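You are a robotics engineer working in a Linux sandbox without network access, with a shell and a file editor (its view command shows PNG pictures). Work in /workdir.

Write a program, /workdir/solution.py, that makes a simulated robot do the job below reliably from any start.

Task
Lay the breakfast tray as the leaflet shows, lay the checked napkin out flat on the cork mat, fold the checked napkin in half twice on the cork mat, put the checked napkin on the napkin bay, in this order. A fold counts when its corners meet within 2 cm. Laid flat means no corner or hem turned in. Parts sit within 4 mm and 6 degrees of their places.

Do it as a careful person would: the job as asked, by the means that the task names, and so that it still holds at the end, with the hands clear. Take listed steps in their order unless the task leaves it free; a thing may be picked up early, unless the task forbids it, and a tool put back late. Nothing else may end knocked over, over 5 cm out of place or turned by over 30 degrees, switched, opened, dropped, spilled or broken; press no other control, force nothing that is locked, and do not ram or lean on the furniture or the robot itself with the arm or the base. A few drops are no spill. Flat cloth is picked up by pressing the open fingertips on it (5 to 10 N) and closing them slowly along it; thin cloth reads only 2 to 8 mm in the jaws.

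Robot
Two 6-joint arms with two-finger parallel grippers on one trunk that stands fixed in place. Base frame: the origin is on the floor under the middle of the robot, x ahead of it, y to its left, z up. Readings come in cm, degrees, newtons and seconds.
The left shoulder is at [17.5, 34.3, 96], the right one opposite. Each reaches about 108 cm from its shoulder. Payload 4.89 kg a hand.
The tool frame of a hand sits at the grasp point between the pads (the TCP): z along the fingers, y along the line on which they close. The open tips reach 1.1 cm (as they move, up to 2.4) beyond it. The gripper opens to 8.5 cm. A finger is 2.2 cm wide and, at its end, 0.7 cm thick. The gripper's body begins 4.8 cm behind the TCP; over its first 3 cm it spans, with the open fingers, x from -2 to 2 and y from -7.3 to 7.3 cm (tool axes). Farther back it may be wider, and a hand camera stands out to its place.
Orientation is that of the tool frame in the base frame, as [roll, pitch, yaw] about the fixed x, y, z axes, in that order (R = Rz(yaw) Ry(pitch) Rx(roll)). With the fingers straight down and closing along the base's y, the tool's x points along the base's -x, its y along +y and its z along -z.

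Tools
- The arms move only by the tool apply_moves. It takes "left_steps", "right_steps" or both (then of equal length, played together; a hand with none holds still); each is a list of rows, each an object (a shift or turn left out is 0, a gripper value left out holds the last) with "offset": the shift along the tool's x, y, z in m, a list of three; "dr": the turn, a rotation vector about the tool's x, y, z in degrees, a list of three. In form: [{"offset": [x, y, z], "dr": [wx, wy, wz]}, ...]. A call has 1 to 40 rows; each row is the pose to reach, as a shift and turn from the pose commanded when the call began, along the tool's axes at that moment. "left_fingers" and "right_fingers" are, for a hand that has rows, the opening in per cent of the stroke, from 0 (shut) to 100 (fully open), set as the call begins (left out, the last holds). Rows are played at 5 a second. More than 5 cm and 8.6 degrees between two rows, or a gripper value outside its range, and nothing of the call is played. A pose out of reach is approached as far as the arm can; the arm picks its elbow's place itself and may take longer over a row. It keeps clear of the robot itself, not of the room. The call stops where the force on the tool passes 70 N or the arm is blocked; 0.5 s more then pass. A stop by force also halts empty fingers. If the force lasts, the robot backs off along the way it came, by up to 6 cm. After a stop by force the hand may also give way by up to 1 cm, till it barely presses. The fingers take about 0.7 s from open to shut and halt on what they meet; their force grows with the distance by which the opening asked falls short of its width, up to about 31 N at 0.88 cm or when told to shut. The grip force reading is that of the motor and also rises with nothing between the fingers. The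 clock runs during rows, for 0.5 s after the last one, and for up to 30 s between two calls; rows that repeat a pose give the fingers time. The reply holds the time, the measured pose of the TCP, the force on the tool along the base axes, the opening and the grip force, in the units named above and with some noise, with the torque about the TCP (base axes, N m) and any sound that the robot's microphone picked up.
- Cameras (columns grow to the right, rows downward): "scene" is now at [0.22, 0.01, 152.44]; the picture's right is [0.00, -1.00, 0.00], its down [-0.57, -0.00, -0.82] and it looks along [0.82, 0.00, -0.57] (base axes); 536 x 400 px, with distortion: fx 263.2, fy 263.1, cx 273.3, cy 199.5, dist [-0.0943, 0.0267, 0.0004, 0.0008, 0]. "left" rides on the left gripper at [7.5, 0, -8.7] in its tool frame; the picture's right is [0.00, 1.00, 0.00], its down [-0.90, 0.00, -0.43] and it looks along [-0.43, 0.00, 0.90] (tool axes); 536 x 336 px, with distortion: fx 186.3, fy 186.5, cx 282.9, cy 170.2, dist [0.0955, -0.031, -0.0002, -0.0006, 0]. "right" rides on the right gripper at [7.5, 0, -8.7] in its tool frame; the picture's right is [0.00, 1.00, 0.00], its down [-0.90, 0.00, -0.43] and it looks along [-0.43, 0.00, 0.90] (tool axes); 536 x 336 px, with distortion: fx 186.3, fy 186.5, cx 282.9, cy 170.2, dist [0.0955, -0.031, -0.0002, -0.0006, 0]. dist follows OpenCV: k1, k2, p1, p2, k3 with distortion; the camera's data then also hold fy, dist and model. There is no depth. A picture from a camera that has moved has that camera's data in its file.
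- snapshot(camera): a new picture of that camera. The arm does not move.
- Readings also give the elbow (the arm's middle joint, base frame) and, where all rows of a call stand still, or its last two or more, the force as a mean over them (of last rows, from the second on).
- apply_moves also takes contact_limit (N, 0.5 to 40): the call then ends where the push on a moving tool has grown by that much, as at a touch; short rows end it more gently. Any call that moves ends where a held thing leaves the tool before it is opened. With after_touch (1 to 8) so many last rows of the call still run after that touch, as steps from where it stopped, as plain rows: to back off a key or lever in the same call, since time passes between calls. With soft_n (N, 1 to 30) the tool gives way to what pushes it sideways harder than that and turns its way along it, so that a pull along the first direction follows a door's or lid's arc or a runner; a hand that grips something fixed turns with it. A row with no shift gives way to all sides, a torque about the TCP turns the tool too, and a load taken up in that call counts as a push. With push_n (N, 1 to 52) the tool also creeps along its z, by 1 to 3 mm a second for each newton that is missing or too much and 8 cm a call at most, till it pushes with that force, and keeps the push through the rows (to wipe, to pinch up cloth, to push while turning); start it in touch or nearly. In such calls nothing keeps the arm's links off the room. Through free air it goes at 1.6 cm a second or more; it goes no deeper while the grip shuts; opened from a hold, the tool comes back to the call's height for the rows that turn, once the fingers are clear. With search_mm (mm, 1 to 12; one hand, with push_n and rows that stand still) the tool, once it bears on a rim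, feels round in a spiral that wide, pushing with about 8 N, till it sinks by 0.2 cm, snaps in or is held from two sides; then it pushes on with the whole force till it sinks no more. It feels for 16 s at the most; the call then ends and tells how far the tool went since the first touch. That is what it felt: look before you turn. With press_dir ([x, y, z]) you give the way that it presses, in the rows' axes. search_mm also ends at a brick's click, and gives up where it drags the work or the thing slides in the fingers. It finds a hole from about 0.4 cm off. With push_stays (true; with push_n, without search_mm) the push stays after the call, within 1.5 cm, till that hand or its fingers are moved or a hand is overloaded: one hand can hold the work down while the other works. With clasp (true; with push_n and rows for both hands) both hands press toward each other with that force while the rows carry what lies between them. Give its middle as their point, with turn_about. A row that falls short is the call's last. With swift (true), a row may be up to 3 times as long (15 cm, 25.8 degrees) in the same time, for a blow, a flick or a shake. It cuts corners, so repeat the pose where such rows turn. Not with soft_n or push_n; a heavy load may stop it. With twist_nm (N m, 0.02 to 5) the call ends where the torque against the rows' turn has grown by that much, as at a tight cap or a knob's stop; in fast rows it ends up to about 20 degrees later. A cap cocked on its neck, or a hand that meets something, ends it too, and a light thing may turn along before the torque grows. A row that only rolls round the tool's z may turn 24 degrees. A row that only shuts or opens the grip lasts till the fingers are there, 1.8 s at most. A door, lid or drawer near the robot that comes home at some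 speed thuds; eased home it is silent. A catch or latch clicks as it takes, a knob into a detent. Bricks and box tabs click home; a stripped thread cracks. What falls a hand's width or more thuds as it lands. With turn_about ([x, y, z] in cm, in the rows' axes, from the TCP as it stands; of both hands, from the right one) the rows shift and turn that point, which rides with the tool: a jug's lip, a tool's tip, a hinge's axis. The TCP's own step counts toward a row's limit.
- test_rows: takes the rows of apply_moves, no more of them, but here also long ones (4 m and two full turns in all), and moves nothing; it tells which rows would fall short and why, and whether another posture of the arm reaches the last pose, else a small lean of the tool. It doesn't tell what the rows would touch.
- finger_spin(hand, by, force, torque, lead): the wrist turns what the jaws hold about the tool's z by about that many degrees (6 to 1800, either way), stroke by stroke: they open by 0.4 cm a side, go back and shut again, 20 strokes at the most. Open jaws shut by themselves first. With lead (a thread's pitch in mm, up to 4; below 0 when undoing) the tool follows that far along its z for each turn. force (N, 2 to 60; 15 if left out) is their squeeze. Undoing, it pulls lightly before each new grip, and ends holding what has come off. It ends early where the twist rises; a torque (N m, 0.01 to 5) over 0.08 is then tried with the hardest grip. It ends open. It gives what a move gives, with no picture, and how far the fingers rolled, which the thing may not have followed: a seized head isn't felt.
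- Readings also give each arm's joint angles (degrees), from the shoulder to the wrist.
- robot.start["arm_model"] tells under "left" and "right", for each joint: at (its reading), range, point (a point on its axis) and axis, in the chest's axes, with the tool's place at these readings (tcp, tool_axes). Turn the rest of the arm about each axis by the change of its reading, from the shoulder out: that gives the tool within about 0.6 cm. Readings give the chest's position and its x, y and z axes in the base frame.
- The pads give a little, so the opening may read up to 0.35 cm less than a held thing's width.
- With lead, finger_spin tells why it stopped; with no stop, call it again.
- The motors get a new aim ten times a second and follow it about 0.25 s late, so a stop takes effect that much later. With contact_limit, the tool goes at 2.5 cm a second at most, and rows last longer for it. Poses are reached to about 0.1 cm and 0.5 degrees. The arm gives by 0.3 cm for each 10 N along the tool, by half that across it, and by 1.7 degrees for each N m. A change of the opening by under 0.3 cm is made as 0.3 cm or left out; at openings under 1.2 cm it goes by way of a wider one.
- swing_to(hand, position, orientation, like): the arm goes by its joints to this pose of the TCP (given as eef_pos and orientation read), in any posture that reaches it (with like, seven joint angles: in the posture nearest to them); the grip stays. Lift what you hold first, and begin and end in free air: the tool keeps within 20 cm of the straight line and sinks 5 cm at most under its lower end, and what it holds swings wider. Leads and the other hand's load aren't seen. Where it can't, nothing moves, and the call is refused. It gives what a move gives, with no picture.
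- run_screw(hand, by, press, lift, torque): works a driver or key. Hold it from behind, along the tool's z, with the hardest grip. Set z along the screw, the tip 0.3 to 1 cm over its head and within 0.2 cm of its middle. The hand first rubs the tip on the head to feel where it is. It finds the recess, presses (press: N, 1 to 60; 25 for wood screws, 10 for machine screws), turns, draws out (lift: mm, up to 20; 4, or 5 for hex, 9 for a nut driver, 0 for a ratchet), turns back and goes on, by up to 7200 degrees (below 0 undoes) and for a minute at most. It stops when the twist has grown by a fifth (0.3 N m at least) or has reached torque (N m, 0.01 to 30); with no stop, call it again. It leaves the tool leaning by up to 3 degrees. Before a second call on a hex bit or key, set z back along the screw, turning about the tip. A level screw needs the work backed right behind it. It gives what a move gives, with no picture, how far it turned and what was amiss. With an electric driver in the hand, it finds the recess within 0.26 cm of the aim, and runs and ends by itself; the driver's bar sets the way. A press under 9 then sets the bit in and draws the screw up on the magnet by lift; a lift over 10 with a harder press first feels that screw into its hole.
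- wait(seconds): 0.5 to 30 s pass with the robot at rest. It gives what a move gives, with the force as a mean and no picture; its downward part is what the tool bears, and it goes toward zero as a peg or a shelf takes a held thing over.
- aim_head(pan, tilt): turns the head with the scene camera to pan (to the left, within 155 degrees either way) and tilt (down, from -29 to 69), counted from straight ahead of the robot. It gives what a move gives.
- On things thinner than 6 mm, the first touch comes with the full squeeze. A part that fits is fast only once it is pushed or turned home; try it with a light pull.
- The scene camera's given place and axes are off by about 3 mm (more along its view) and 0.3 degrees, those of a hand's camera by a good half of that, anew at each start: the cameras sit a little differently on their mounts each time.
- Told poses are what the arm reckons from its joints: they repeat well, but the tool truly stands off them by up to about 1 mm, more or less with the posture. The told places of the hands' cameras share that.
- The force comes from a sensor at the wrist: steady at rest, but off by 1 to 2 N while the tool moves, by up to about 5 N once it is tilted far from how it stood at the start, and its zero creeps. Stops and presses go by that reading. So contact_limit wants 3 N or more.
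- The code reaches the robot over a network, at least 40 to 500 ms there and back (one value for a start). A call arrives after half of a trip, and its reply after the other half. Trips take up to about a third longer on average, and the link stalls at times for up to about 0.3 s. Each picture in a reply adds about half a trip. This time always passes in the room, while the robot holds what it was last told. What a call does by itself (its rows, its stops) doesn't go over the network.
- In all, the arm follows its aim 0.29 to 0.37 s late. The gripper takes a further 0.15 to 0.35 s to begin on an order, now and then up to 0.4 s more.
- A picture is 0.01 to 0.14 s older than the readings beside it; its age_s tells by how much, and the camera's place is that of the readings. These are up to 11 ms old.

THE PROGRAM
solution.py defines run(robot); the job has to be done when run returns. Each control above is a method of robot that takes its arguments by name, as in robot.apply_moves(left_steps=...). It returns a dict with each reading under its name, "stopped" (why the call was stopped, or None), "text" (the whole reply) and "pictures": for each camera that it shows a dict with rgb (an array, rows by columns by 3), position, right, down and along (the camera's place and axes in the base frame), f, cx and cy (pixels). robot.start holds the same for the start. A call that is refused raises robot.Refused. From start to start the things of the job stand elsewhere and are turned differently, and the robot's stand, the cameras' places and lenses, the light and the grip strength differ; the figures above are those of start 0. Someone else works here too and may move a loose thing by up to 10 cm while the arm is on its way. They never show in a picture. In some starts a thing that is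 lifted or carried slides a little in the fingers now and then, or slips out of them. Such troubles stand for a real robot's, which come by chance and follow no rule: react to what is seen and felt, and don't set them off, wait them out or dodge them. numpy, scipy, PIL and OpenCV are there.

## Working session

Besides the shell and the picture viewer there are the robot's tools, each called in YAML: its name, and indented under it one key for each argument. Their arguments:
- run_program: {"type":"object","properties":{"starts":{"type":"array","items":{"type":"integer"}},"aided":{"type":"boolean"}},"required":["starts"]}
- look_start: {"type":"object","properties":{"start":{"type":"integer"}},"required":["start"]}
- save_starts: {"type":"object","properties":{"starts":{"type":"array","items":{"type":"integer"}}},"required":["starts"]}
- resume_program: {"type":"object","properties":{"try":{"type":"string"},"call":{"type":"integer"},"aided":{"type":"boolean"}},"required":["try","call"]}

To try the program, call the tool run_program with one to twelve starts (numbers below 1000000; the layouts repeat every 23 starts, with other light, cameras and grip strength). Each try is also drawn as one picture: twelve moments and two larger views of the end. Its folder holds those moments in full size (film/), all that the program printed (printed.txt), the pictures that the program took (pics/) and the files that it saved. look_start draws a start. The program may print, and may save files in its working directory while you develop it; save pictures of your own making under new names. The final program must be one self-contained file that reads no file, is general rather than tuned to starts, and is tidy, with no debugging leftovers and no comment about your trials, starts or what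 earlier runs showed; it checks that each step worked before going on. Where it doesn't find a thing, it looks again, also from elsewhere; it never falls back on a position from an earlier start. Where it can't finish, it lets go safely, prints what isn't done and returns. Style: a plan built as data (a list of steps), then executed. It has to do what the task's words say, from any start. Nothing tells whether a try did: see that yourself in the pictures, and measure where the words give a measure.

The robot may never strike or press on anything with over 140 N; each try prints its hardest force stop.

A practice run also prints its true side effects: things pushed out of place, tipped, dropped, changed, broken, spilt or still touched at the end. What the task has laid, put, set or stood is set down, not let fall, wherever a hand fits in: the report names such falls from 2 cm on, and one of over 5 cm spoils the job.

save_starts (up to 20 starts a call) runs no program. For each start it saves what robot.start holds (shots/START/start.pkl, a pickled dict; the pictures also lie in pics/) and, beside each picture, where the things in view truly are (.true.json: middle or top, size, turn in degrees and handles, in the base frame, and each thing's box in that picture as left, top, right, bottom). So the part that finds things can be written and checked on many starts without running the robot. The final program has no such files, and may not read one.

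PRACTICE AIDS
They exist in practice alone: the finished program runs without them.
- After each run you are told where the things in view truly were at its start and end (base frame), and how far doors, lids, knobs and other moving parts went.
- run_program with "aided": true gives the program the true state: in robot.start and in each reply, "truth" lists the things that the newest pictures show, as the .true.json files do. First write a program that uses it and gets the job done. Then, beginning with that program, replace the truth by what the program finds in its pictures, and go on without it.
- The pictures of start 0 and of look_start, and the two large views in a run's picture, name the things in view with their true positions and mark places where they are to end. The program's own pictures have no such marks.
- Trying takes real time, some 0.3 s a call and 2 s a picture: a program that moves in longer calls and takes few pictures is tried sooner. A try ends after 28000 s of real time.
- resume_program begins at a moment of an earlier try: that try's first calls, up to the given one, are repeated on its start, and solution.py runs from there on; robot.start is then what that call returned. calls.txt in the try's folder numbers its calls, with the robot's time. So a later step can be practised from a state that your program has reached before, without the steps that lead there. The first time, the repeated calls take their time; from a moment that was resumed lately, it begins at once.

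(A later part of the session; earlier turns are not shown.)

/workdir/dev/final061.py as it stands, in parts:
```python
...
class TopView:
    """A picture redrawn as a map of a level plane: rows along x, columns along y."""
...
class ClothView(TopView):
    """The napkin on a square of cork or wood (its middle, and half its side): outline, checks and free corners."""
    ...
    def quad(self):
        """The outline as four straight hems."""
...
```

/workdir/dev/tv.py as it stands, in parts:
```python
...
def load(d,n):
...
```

run_program:
  starts: [1012,1013,1014,1015,1016,1017,1018,1019,1020,1021,1022,1023]

```text
start 1012: the program ran to its end; ended at 508 s after 249 calls; force stops 0; side effects: none; picture: runs/061_start1012/film.png
truly, at the start (base frame, cm): juice glass middle [98.5, 51.9, 78.2], turned -1.0 degrees; salt shaker middle [93.3, 45.5, 77.6], turned -1.0 degrees; marmalade pot middle [88.0, 52.3, 76.6], turned -1.0 degrees; egg cup middle [79.9, 51.8, 76.3], turned 94.0 degrees; marmalade pot lid middle [84.5, 45.3, 75.9], turned 177.0 degrees; boiled egg middle [70.9, 47.0, 77.5], turned -1.0 degrees; checked napkin middle [82.2, -10.0, 76.2], its own corners [[75.4, -9.8, 74.1], [85.2, -18.0, 74.3], [80.0, -14.5, 78.3], [72.6, -2.9, 74.1]], 19% lying open; cork mat top [85.0, -7.0, 74.0], turned -90.0 degrees; napkin bay top [76.6, 27.5, 74.6], turned -90.0 degrees
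truly, at the end (base frame, cm): juice glass middle [99.3, 32.3, 78.4], turned -13.0 degrees; salt shaker middle [99.6, 22.3, 77.8], turned -16.0 degrees; marmalade pot middle [91.0, 22.5, 76.8], turned -32.0 degrees; egg cup middle [90.7, 32.5, 76.5], turned 79.0 degrees; marmalade pot lid middle [91.1, 22.5, 79.8], turned 161.0 degrees; boiled egg middle [90.7, 32.5, 79.9], turned -12.0 degrees; checked napkin middle [75.9, 27.5, 74.9], its own corners [[69.4, 35.6, 75.1], [69.4, 35.8, 75.1], [69.2, 35.5, 74.7], [69.5, 35.6, 75.2]], 26% lying open; cork mat top [85.0, -7.0, 74.0], turned -90.0 degrees; napkin bay top [76.6, 27.5, 74.6], turned -90.0 degrees
The job is done.

start 1013: the program ran to its end; ended at 498 s after 249 calls; force stops 0; side effects: none; picture: runs/061_start1013/film.png
truly, at the start (base frame, cm): juice glass middle [98.3, 45.7, 78.2], turned -14.0 degrees; salt shaker middle [91.9, 40.6, 77.6], turned -14.0 degrees; marmalade pot middle [88.2, 48.5, 76.6], turned -14.0 degrees; egg cup middle [78.4, 51.2, 76.3], turned -14.0 degrees; marmalade pot lid middle [78.3, 43.9, 75.8], turned 48.0 degrees; boiled egg middle [70.3, 47.1, 77.5], turned -14.0 degrees; checked napkin middle [89.4, -8.8, 75.8], its own corners [[84.2, -9.1, 74.1], [95.1, -15.8, 74.4], [87.2, -9.2, 78.3], [81.5, 0.1, 74.1]], 17% lying open; cork mat top [85.0, -12.0, 74.0], turned -90.0 degrees; napkin bay top [76.6, 22.5, 74.6], turned -90.0 degrees; crockery tray middle [84.6, 46.6, 75.0], turned -104.0 degrees; breakfast tray middle [85.0, 22.5, 74.9], turned -90.0 degrees
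truly, at the end (base frame, cm): juice glass middle [99.3, 27.2, 78.4], turned -25.0 degrees; salt shaker middle [99.6, 17.3, 77.8], turned -28.0 degrees; marmalade pot middle [91.1, 17.5, 76.8], turned -34.0 degrees; egg cup middle [90.7, 27.4, 76.5], turned -71.0 degrees; marmalade pot lid middle [91.1, 17.4, 79.8], turned 30.0 degrees; boiled egg middle [90.7, 27.4, 79.9], turned -29.0 degrees; checked napkin middle [76.2, 23.2, 74.9], its own corners [[68.7, 30.8, 75.0], [69.4, 31.1, 75.4], [69.0, 30.8, 74.7], [69.5, 30.4, 75.6]], 26% lying open; cork mat top [85.0, -12.0, 74.0], turned -90.0 degrees; napkin bay top [76.6, 22.5, 74.6], turned -90.0 degrees
The job is done.

start 1014: the program ran to its end; ended at 613 s after 249 calls; force stops 0; side effects: none; picture: runs/061_start1014/film.png
truly, at the start (base frame, cm): juice glass middle [98.3, 52.0, 78.2], turned -5.0 degrees; salt shaker middle [92.7, 46.0, 77.6], turned -5.0 degrees; marmalade pot middle [87.9, 53.2, 76.6], turned -5.0 degrees; egg cup middle [77.7, 54.4, 76.3], turned -5.0 degrees; marmalade pot lid middle [78.9, 47.3, 75.8], turned 166.0 degrees; boiled egg middle [70.4, 49.1, 77.5], turned -5.0 degrees; checked napkin middle [81.3, -11.5, 76.0], its own corners [[75.5, -8.2, 74.1], [80.9, -20.1, 74.2], [77.2, -13.6, 78.2], [76.3, 0.2, 74.1]], 20% lying open; cork mat top [85.0, -7.0, 74.0], turned -90.0 degrees; napkin bay top [76.6, 27.5, 74.6], turned -90.0 degrees
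truly, at the end (base frame, cm): juice glass middle [99.4, 32.3, 78.4], turned -17.0 degrees; salt shaker middle [99.5, 22.2, 77.8], turned -20.0 degrees; marmalade pot middle [91.0, 22.6, 76.8], turned -26.0 degrees; egg cup middle [90.7, 32.6, 76.5], turned -72.0 degrees; marmalade pot lid middle [91.0, 22.6, 79.8], turned 148.0 degrees; boiled egg middle [90.7, 32.6, 79.9], turned -18.0 degrees; checked napkin middle [76.0, 28.0, 75.1], its own corners [[69.5, 35.8, 75.0], [69.9, 36.5, 75.5], [69.7, 36.7, 74.7], [69.6, 35.7, 75.1]], 26% lying open; cork mat top [85.0, -7.0, 74.0], turned -90.0 degrees; napkin bay top [76.6, 27.5, 74.6], turned -90.0 degrees
The job is done.

start 1015: the program ran to its end; ended at 519 s after 249 calls; force stops 0; side effects: none; picture: runs/061_start1015/film.png
truly, at the start (base frame, cm): juice glass middle [98.2, 40.7, 78.2], turned -2.0 degrees; salt shaker middle [93.0, 34.4, 77.6], turned -2.0 degrees; marmalade pot middle [87.7, 41.2, 76.6], turned -2.0 degrees; egg cup middle [80.7, 43.5, 76.3], turned 34.0 degrees; marmalade pot lid middle [82.0, 35.5, 75.8], turned -2.0 degrees; boiled egg middle [70.5, 36.1, 77.5], turned -2.0 degrees; checked napkin middle [89.6, -21.3, 76.0], its own corners [[84.6, -18.4, 74.1], [87.0, -31.7, 74.3], [88.9, -22.5, 81.1], [93.2, -10.5, 74.1]], 19% lying open; cork mat top [85.0, -17.0, 74.0], turned -90.0 degrees; napkin bay top [76.6, 17.5, 74.6], turned -90.0 degrees
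truly, at the end (base frame, cm): juice glass middle [99.3, 22.3, 78.4], turned -12.0 degrees; salt shaker middle [99.6, 12.4, 77.8], turned -12.0 degrees; marmalade pot middle [91.1, 12.5, 76.8], turned -21.0 degrees; egg cup middle [90.7, 22.5, 76.5], turned 20.0 degrees; marmalade pot lid middle [91.1, 12.6, 79.8], turned -14.0 degrees; boiled egg middle [90.7, 22.5, 79.9], turned -6.0 degrees; checked napkin middle [76.0, 17.9, 74.9], its own corners [[69.2, 25.9, 74.8], [68.6, 25.1, 74.7], [68.9, 25.3, 75.1], [68.7, 25.9, 74.7]], 26% lying open; cork mat top [85.0, -17.0, 74.0], turned -90.0 degrees; napkin bay top [76.6, 17.5, 74.6], turned -90.0 degrees
The job is done.

start 1016: the program ran to its end; ended at 609 s after 290 calls; force stops 0; side effects: none; picture: runs/061_start1016/film.png
truly, at the start (base frame, cm): juice glass middle [98.1, 48.2, 78.2], turned 1.0 degrees; salt shaker middle [93.2, 41.6, 77.6], turned 1.0 degrees; marmalade pot middle [87.6, 48.2, 76.6], turned 1.0 degrees; egg cup middle [77.4, 48.4, 76.3], turned 1.0 degrees; marmalade pot lid middle [82.2, 42.2, 75.8], turned 1.0 degrees; boiled egg middle [70.7, 42.3, 77.5], turned 1.0 degrees; checked napkin middle [82.1, -15.5, 75.8], its own corners [[75.9, -15.2, 74.1], [84.4, -24.1, 74.2], [94.5, -18.2, 74.1], [78.9, -3.4, 74.1]], 26% lying open; cork mat top [85.0, -12.0, 74.0], turned -90.0 degrees; napkin bay top [76.6, 22.5, 74.6], turned -90.0 degrees
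truly, at the end (base frame, cm): juice glass middle [99.3, 27.3, 78.4], turned -10.0 degrees; salt shaker middle [99.6, 17.3, 77.8], turned -24.0 degrees; marmalade pot middle [91.1, 17.5, 76.8], turned -19.0 degrees; egg cup middle [90.5, 27.5, 76.5], turned -14.0 degrees; marmalade pot lid middle [91.1, 17.5, 79.8], turned -16.0 degrees; boiled egg middle [90.5, 27.5, 79.9], turned -9.0 degrees; checked napkin middle [76.1, 23.1, 74.9], its own corners [[69.5, 30.6, 74.8], [69.2, 29.6, 75.4], [69.3, 30.0, 75.9], [68.7, 30.8, 74.9]], 26% lying open; cork mat top [85.0, -12.0, 74.0], turned -90.0 degrees; napkin bay top [76.6, 22.5, 74.6], turned -90.0 degrees
The job is done.

start 1017: the program ran to its end; ended at 603 s after 289 calls; force stops 0; side effects: none; picture: runs/061_start1017/film.png
truly, at the start (base frame, cm): juice glass middle [98.1, 51.6, 78.2], turned -3.0 degrees; salt shaker middle [92.7, 45.4, 77.6], turned -3.0 degrees; marmalade pot middle [87.6, 52.5, 76.6], turned -3.0 degrees; egg cup middle [77.4, 53.4, 76.3], turned -3.0 degrees; marmalade pot lid middle [82.2, 45.7, 75.9], turned -32.0 degrees; boiled egg middle [70.3, 47.8, 77.5], turned -4.0 degrees; checked napkin middle [86.0, -9.3, 76.0], its own corners [[79.9, -6.3, 74.1], [86.5, -18.1, 74.2], [86.1, -10.1, 80.0], [81.4, 2.1, 74.1]], 20% lying open; cork mat top [85.0, -7.0, 74.0], turned -90.0 degrees; napkin bay top [76.6, 27.5, 74.6], turned -90.0 degrees; breakfast tray middle [85.0, 27.5, 74.9], turned -90.0 degrees; crockery tray middle [84.4, 49.9, 75.0], turned -94.0 degrees
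truly, at the end (base frame, cm): juice glass middle [99.3, 32.2, 78.4], turned -15.0 degrees; salt shaker middle [99.6, 22.3, 77.8], turned -18.0 degrees; marmalade pot middle [91.0, 22.5, 76.8], turned -24.0 degrees; egg cup middle [90.6, 32.5, 76.5], turned -19.0 degrees; marmalade pot lid middle [91.1, 22.5, 79.8], turned -47.0 degrees; boiled egg middle [90.6, 32.5, 79.9], turned -15.0 degrees; checked napkin middle [75.9, 27.7, 74.9], its own corners [[69.2, 35.7, 75.2], [69.1, 35.8, 75.1], [69.0, 35.6, 74.7], [69.5, 35.3, 75.2]], 26% lying open; cork mat top [85.0, -7.0, 74.0], turned -90.0 degrees; napkin bay top [76.6, 27.5, 74.6], turned -90.0 degrees
The job is done.

start 1018: the program ran to its end; ended at 954 s after 461 calls; force stops 0; side effects: none; picture: runs/061_start1018/film.png
truly, at the start (base frame, cm): juice glass middle [102.6, 48.8, 78.2], turned 6.0 degrees; salt shaker middle [98.3, 41.8, 77.6], turned 6.0 degrees; marmalade pot middle [92.1, 47.9, 76.6], turned 6.0 degrees; egg cup middle [82.0, 47.1, 76.3], turned 6.0 degrees; marmalade pot lid middle [87.3, 41.4, 75.8], turned 6.0 degrees; boiled egg middle [75.8, 40.4, 77.5], turned 6.0 degrees; checked napkin middle [87.2, -10.1, 75.9], its own corners [[80.8, -7.4, 74.1], [88.0, -18.9, 74.3], [84.6, -14.7, 78.1], [81.0, 1.2, 74.1]], 20% lying open; napkin bay top [81.6, 22.5, 74.6], turned -90.0 degrees; crockery tray middle [89.4, 44.9, 75.0], turned -84.0 degrees; breakfast tray middle [90.0, 22.5, 74.9], turned -90.0 degrees
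truly, at the end (base frame, cm): juice glass middle [104.3, 27.3, 78.4], turned -7.0 degrees; salt shaker middle [104.6, 17.3, 77.8], turned -8.0 degrees; marmalade pot middle [96.0, 17.4, 76.8], turned -13.0 degrees; egg cup middle [95.7, 27.5, 76.5], turned -7.0 degrees; marmalade pot lid middle [96.1, 17.4, 79.8], turned -9.0 degrees; boiled egg middle [95.7, 27.5, 79.9], turned -2.0 degrees; checked napkin middle [80.8, 23.1, 74.9], its own corners [[74.0, 29.8, 75.9], [73.7, 30.8, 75.2], [74.0, 31.1, 75.4], [73.5, 30.2, 75.3]], 26% lying open; cork mat top [90.0, -12.0, 74.0], turned -90.0 degrees; napkin bay top [81.6, 22.5, 74.6], turned -90.0 degrees
laying the napkin out anew: the napkin is no longer where it was seen
laying the napkin out anew: the left arm does not reach [98.  3. 89.]
The job is done.

start 1019: the program ran to its end; ended at 509 s after 251 calls; force stops 0; side effects: none; picture: runs/061_start1019/film.png
truly, at the start (base frame, cm): juice glass middle [100.3, 40.7, 78.2], turned -10.0 degrees; salt shaker middle [94.3, 35.2, 77.6], turned -10.0 degrees; marmalade pot middle [90.0, 42.7, 76.6], turned -10.0 degrees; egg cup middle [80.0, 44.8, 76.3], turned -10.0 degrees; marmalade pot lid middle [83.6, 37.9, 75.8], turned -10.0 degrees; boiled egg middle [72.3, 40.0, 77.5], turned -10.0 degrees; checked napkin middle [92.3, -18.9, 76.2], its own corners [[86.8, -18.8, 74.1], [96.8, -26.9, 74.4], [91.0, -24.7, 77.2], [86.3, -8.1, 74.1]], 18% lying open; cork mat top [85.0, -17.0, 74.0], turned -90.0 degrees; napkin bay top [76.6, 17.5, 74.6], turned -90.0 degrees
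truly, at the end (base frame, cm): juice glass middle [99.4, 22.3, 78.4], turned -21.0 degrees; salt shaker middle [99.6, 12.3, 77.8], turned -22.0 degrees; marmalade pot middle [91.1, 12.6, 76.8], turned -30.0 degrees; egg cup middle [90.7, 22.6, 76.5], turned -15.0 degrees; marmalade pot lid middle [91.1, 12.7, 79.8], turned -27.0 degrees; boiled egg middle [90.7, 22.6, 79.9], turned -21.0 degrees; checked napkin middle [76.1, 17.7, 74.9], its own corners [[69.5, 25.8, 75.3], [70.0, 26.2, 75.5], [69.1, 25.9, 74.7], [69.7, 25.6, 75.4]], 26% lying open; cork mat top [85.0, -17.0, 74.0], turned -90.0 degrees; napkin bay top [76.6, 17.5, 74.6], turned -90.0 degrees
The job is done.

start 1020: the program ran to its end; ended at 535 s after 262 calls; force stops 0; side effects: none; picture: runs/061_start1020/film.png
truly, at the start (base frame, cm): juice glass middle [98.4, 44.1, 78.2], turned -2.0 degrees; salt shaker middle [93.2, 37.8, 77.6], turned -2.0 degrees; marmalade pot middle [87.9, 44.7, 76.6], turned -2.0 degrees; egg cup middle [77.7, 45.3, 76.3], turned -2.0 degrees; marmalade pot lid middle [77.6, 38.3, 75.8], turned -101.0 degrees; boiled egg middle [70.8, 39.5, 77.5], turned -2.0 degrees; checked napkin middle [91.2, -9.9, 76.0], its own corners [[84.8, -6.7, 74.1], [91.5, -18.5, 74.2], [102.7, -15.4, 74.1], [87.1, 2.2, 74.1]], 26% lying open; cork mat top [85.0, -12.0, 74.0], turned -90.0 degrees; napkin bay top [76.6, 22.5, 74.6], turned -90.0 degrees
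truly, at the end (base frame, cm): juice glass middle [99.2, 27.2, 78.4], turned -11.0 degrees; salt shaker middle [99.5, 17.3, 77.8], turned -24.0 degrees; marmalade pot middle [91.1, 17.4, 76.8], turned -20.0 degrees; egg cup middle [90.6, 27.5, 76.5], turned -64.0 degrees; marmalade pot lid middle [91.1, 17.3, 79.8], turned -114.0 degrees; boiled egg middle [90.6, 27.5, 79.9], turned -9.0 degrees; checked napkin middle [76.0, 22.7, 74.9], its own corners [[69.4, 30.8, 74.7], [69.0, 30.5, 74.8], [69.5, 30.3, 75.8], [68.9, 30.7, 74.6]], 26% lying open; cork mat top [85.0, -12.0, 74.0], turned -90.0 degrees; napkin bay top [76.6, 22.5, 74.6], turned -90.0 degrees
The job is done.

start 1021: the program ran to its end; ended at 826 s after 383 calls; force stops 0; side effects: none; picture: runs/061_start1021/film.png
truly, at the start (base frame, cm): juice glass middle [97.6, 51.4, 78.2], turned -13.0 degrees; salt shaker middle [91.2, 46.2, 77.6], turned -13.0 degrees; marmalade pot middle [87.4, 54.0, 76.6], turned -13.0 degrees; egg cup middle [79.3, 56.4, 76.3], turned -4.0 degrees; marmalade pot lid middle [80.7, 49.5, 75.8], turned -13.0 degrees; boiled egg middle [69.6, 52.4, 77.5], turned -13.0 degrees; checked napkin middle [83.7, 0.1, 76.0], its own corners [[78.2, 2.0, 74.1], [83.0, -9.4, 74.3], [80.9, -2.1, 79.2], [81.6, 12.4, 74.1]], 18% lying open; cork mat top [85.0, -7.0, 74.0], turned -90.0 degrees; napkin bay top [76.6, 27.5, 74.6], turned -90.0 degrees; breakfast tray middle [85.0, 27.5, 74.9], turned -90.0 degrees
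truly, at the end (base frame, cm): juice glass middle [99.3, 32.2, 78.4], turned -25.0 degrees; salt shaker middle [99.6, 22.3, 77.8], turned -28.0 degrees; marmalade pot middle [91.0, 22.5, 76.8], turned -35.0 degrees; egg cup middle [90.7, 32.6, 76.5], turned 28.0 degrees; marmalade pot lid middle [91.1, 22.5, 79.8], turned -27.0 degrees; boiled egg middle [90.7, 32.6, 79.9], turned -29.0 degrees; checked napkin middle [76.2, 27.9, 74.9], its own corners [[69.5, 34.6, 75.5], [69.0, 35.4, 75.2], [68.7, 35.4, 75.2], [68.3, 35.1, 74.8]], 26% lying open; cork mat top [85.0, -7.0, 74.0], turned -90.0 degrees; napkin bay top [76.6, 27.5, 74.6], turned -90.0 degrees
laying the napkin out anew: the napkin is not in the fingers
The job is done.

start 1022: the program ran to its end; ended at 680 s after 338 calls; force stops 0; side effects: none; picture: runs/061_start1022/film.png
truly, at the start (base frame, cm): juice glass middle [97.9, 51.8, 78.2], turned -2.0 degrees; salt shaker middle [92.7, 45.5, 77.6], turned -2.0 degrees; marmalade pot middle [87.4, 52.3, 76.6], turned -2.0 degrees; egg cup middle [79.7, 54.7, 76.3], turned -128.0 degrees; marmalade pot lid middle [81.7, 46.6, 75.8], turned -2.0 degrees; boiled egg middle [70.2, 47.2, 77.5], turned -2.0 degrees; checked napkin middle [81.5, -1.9, 76.1], its own corners [[76.6, 2.0, 74.1], [81.9, -10.4, 74.2], [79.0, -3.0, 79.6], [78.6, 9.5, 74.1]], 17% lying open; cork mat top [85.0, -7.0, 74.0], turned -90.0 degrees; napkin bay top [76.6, 27.5, 74.6], turned -90.0 degrees; crockery tray middle [84.3, 49.7, 75.0], turned -92.0 degrees; breakfast tray middle [85.0, 27.5, 74.9], turned -90.0 degrees
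truly, at the end (base frame, cm): juice glass middle [99.4, 32.3, 78.4], turned -14.0 degrees; salt shaker middle [99.7, 22.2, 77.8], turned -16.0 degrees; marmalade pot middle [91.1, 22.5, 76.8], turned -22.0 degrees; egg cup middle [90.7, 32.4, 76.5], turned -145.0 degrees; marmalade pot lid middle [91.1, 22.4, 79.8], turned -18.0 degrees; boiled egg middle [90.7, 32.4, 79.9], turned -13.0 degrees; checked napkin middle [76.0, 28.1, 74.9], its own corners [[69.2, 35.7, 75.3], [69.0, 35.6, 75.2], [69.2, 35.2, 75.6], [68.5, 35.0, 75.1]], 26% lying open; cork mat top [85.0, -7.0, 74.0], turned -90.0 degrees; napkin bay top [76.6, 27.5, 74.6], turned -90.0 degrees
The job is done.

start 1023: the program ran to its end; ended at 521 s after 256 calls; force stops 0; side effects: none; picture: runs/061_start1023/film.png
truly, at the start (base frame, cm): juice glass middle [97.5, 46.0, 78.2], turned 0.0 degrees; salt shaker middle [92.5, 39.5, 77.6], turned 0.0 degrees; marmalade pot middle [87.0, 46.2, 76.6], turned 0.0 degrees; egg cup middle [76.8, 46.5, 76.3], turned 0.0 degrees; marmalade pot lid middle [84.6, 39.7, 75.8], turned -177.0 degrees; boiled egg middle [70.0, 40.5, 77.5], turned 0.0 degrees; checked napkin middle [89.7, -10.0, 76.1], its own corners [[84.1, -10.3, 74.1], [93.7, -17.2, 74.3], [87.4, -14.0, 78.7], [81.4, -1.3, 74.1]], 17% lying open; cork mat top [85.0, -12.0, 74.0], turned -90.0 degrees; napkin bay top [76.6, 22.5, 74.6], turned -90.0 degrees; breakfast tray middle [85.0, 22.5, 74.9], turned -90.0 degrees; crockery tray middle [84.0, 43.5, 75.0], turned -90.0 degrees
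truly, at the end (base frame, cm): juice glass middle [99.3, 27.2, 78.4], turned -12.0 degrees; salt shaker middle [99.6, 17.3, 77.8], turned -23.0 degrees; marmalade pot middle [91.0, 17.4, 76.8], turned -50.0 degrees; egg cup middle [90.7, 27.5, 76.5], turned -13.0 degrees; marmalade pot lid middle [91.1, 17.4, 79.8], turned 169.0 degrees; boiled egg middle [90.7, 27.5, 79.9], turned -8.0 degrees; checked napkin middle [75.8, 22.9, 74.9], its own corners [[68.8, 30.6, 75.4], [68.9, 30.8, 75.4], [68.7, 30.6, 74.7], [69.4, 30.0, 76.2]], 26% lying open; cork mat top [85.0, -12.0, 74.0], turned -90.0 degrees; napkin bay top [76.6, 22.5, 74.6], turned -90.0 degrees
The job is done.
```

View /workdir/runs/061_start1018/film.png

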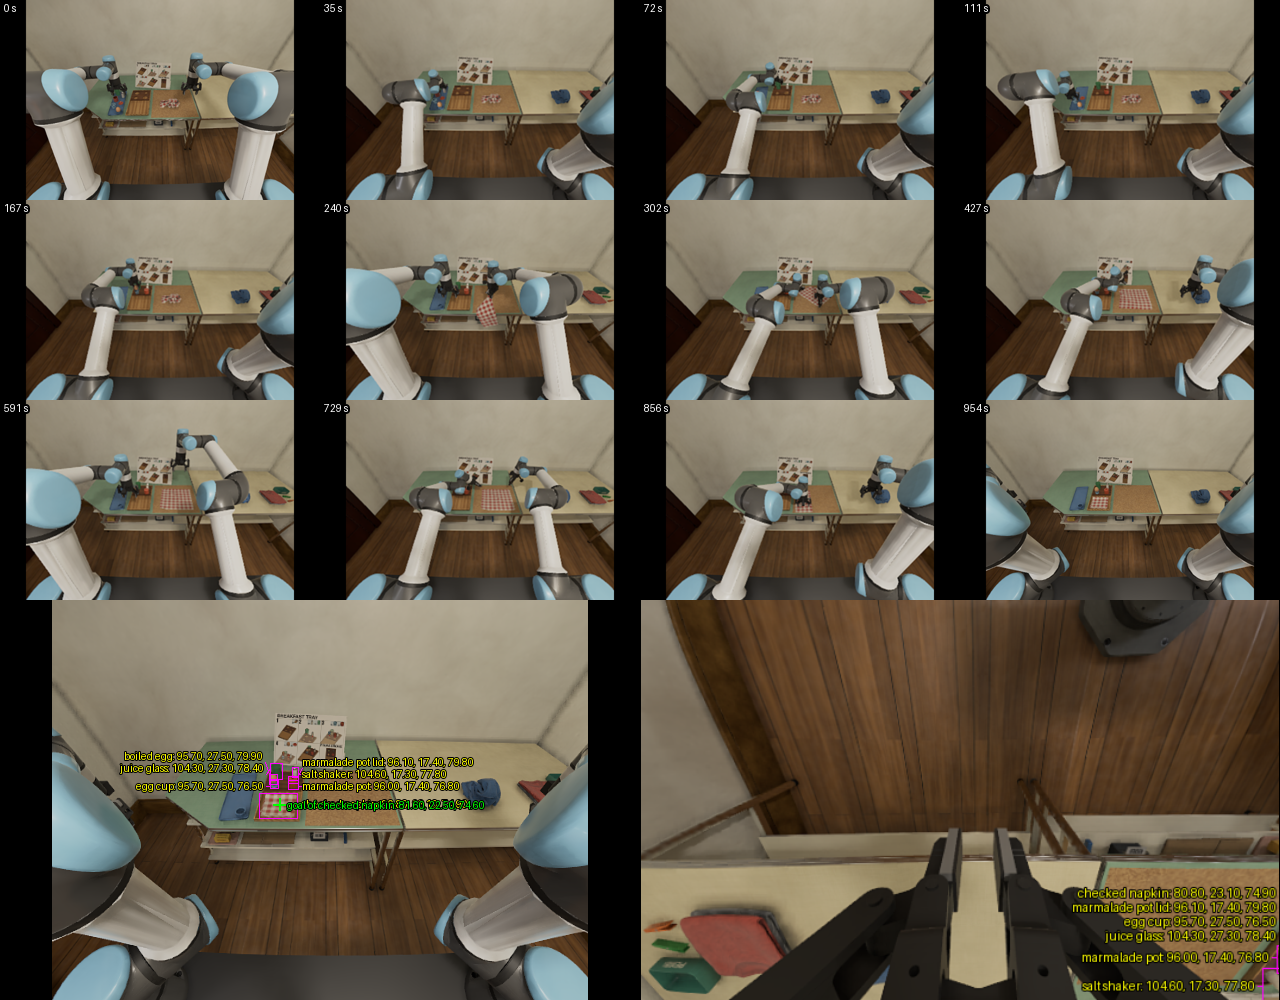

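```bash
cd /workdir/dev; cat fl.py | head -40; ls ../runs/061_start1012; head -c 600 ../runs/061_start1012/truths.json; echo; sed -n 95,135p ../runs/061_start1012/calls.txt | cut -c1-140
```

```text
import sys,re,json,glob,numpy as np
from scipy import optimize
def C(l): return np.array(json.loads(re.findall(r'\[\[.*\]\]',l)[-1]))
for d in sorted(sum([glob.glob(f'/workdir/runs/{r}_start*') for r in sys.argv[1:]],[])):
    L=open(d+'/log.txt').read().split('\n')
    for i,l in enumerate(L):
        if 'DONE lay the napkin' in l:
            c=C(l); m=c.mean(0); a=np.degrees(np.arctan2(c[:,1]-m[1],c[:,0]-m[0]))%360; c=c[np.argsort(a)]
            g=float(re.search(r'3d \S+ \d+ (\S+)',next(x for x in L[i:] if 'SEE' in x)).group(1)) if any('SEE' in x for x in L[i:]) else 0
            U=np.array([[np.cos(np.radians(g+k)),np.sin(np.radians(g+k))] for k in (45,135,225,315)])
            r=optimize.least_squares(lambda p:(c[:,:2]-p-22.06*U).ravel(),m[:2],loss='cauchy',f_scale=0.3)
            off=c[:,:2]-r.x-22.06*U
            last={}
            for x in L[:i]:
                mm=re.search(r'corner (\d) \[([\d.-]+),',x)
                if mm: last[int(mm.group(1))]=mm.group(2)
            print(d[-12:].replace('start',''),l.split()[-1],' | '.join(f"in {-off[k]@U[k]:4.1f} side {off[k]@[-U[k][1],U[k][0]]:4.1f} z{c[k,2]-74:.1f} seen {last.get(k):4s}" for k in range(4)))
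calls.txt
film
film.png
pics
printed.txt
solution.py

95 185.3 s apply_moves
96 187.8 s apply_moves
97 190.3 s apply_moves
98 193.8 s apply_moves
99 193.9 s snapshot
100 196.1 s apply_moves
101 196.2 s snapshot
102 199.1 s apply_moves
103 200.5 s apply_moves
104 200.6 s snapshot
105 202.5 s apply_moves
106 204.0 s apply_moves
107 206.4 s apply_moves
108 207.3 s apply_moves
109 208.6 s apply_moves
110 214.6 s apply_moves
111 217.3 s apply_moves
112 217.4 s snapshot
113 219.5 s apply_moves
114 221.2 s apply_moves
115 222.7 s apply_moves
116 225.1 s apply_moves
117 226.0 s apply_moves
118 229.8 s apply_moves
119 231.7 s apply_moves
120 236.5 s apply_moves
121 238.4 s apply_moves
122 240.1 s apply_moves
123 243.0 s apply_moves
124 245.6 s apply_moves
125 245.7 s snapshot
126 249.9 s apply_moves
127 255.3 s apply_moves
128 255.4 s snapshot
129 255.7 s snapshot
130 257.6 s apply_moves
131 259.1 s apply_moves
132 261.1 s apply_moves
133 267.6 s apply_moves
134 268.7 s apply_moves
135 273.0 s apply_moveshead: cannot open '../runs/061_start1012/truths.json' for reading: No such file or directory
```

```bash
cd /workdir/dev; cat > st.py <<'E'
"""st.py run out : flat / half / quarter / bay top views for each start"""
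import sys,glob,re,cv2,numpy as np
from tv import S,load
MAT={}
for m,ls in (((85,-7),(0,2,5,9,10,14,16,17,20)),((85,-12),(1,4,8,11,12)),((85,-17),(3,7,19,21)),((85,-2),(13,22)),((85,3),(18,)),((90,-12),(6,15))):
    for l in ls: MAT[l]=np.array(m,float)
def tile(pic,c,half,z,px,lab):
    v=S.TopView(pic,c,half,z,2*half/px); im=np.ascontiguousarray(v.rgb[:px,:px][::-1,::-1,::-1])
    cv2.putText(im,lab,(3,13),0,0.42,(0,0,0),3);cv2.putText(im,lab,(3,13),0,0.42,(0,255,255),1); return im
rows=[]
for d in sorted(glob.glob(f'/workdir/runs/{sys.argv[1]}_start*')):
    d=d.split('/')[-1]; s=int(d.split('start')[1]); M=MAT[s%23]
    ns=[f.split('/')[-1][:3] for f in sorted(glob.glob(f'/workdir/runs/{d}/pics/*_left.png'))]
    got={}
    for n in ns[::-1]:
        pic,f=load(d,n+'L')
        if not got: got['bay']=tile(pic,M+[-8.4,34.5],13,75.1,230,f'{s} bay'); continue
        if pic.pos[2]<95 or abs(pic.R[0,1])<0.97 or pic.pos[1]>M[1]+20: continue
        v=S.ClothView(pic,M)
        if v.area<100: continue
        k='flat' if v.area>800 else 'half' if v.area>400 else 'quarter'
        q=v.quad()
        if k=='half' and q.sides[0]<25: continue
        got[k]=tile(pic,q.middle,{'flat':19,'half':19,'quarter':12}[k],74.2,230,f'{k} {n} '+' '.join(f'{x:.1f}' for x in q.sides[:2]))
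        if k=='flat': print(s,n,q.sides.round(1),q.short.round(1),np.abs(q.tips-M).max().round(1)); break
    rows.append(np.hstack([got.get(k,np.zeros((230,230,3),np.uint8)) for k in ('flat','half','quarter','bay')]))
while len(rows)%2: rows.append(rows[0]*0)
cv2.imwrite(sys.argv[2],np.vstack([np.hstack(rows[k:k+2]) for k in range(0,len(rows),2)]))
E
python3 st.py 061 /tmp/a.png
```

```text
1012 211 [30.1 30.7 31.1 31.1] [-0.1  0.5  0.4 -0.1] 19.2
1013 211 [31.1 31.4 30.8 30.8] [-0.   0.3  0.9 -0.5] 18.4
1014 215 [30.9 31.1 31.2 30.8] [-0.1  0.2  0.4  0. ] 20.3
1015 209 [31.2 30.8 31.2 31.5] [0.  0.3 0.2 0.1] 19.7
1016 257 [30.8 30.4 31.4 31.6] [-0.3  0.1  0.7  0.4] 20.0
1017 255 [30.6 31.  31.2 31.3] [-0.1  0.1  0.8 -0.5] 19.2
1018 436 [30.4 31.1 31.3 31.1] [-0.   0.9  0.7  0.2] 18.7
1019 211 [30.7 31.  31.3 31.3] [-0.3  0.4  0.5 -0.5] 19.2
1020 226 [30.  30.6 31.6 31.3] [ 0.3  0.2  0.8 -0.2] 18.3
1021 357 [30.3 30.6 31.2 31.5] [-0.5  0.9  0.8  0.3] 18.3
1022 307 [30.7 30.7 31.  31. ] [0.1 0.7 0.6 0.4] 18.6
1023 219 [30.6 30.7 30.9 31. ] [-0.3  0.2  0.8  0.3] 19.3
```

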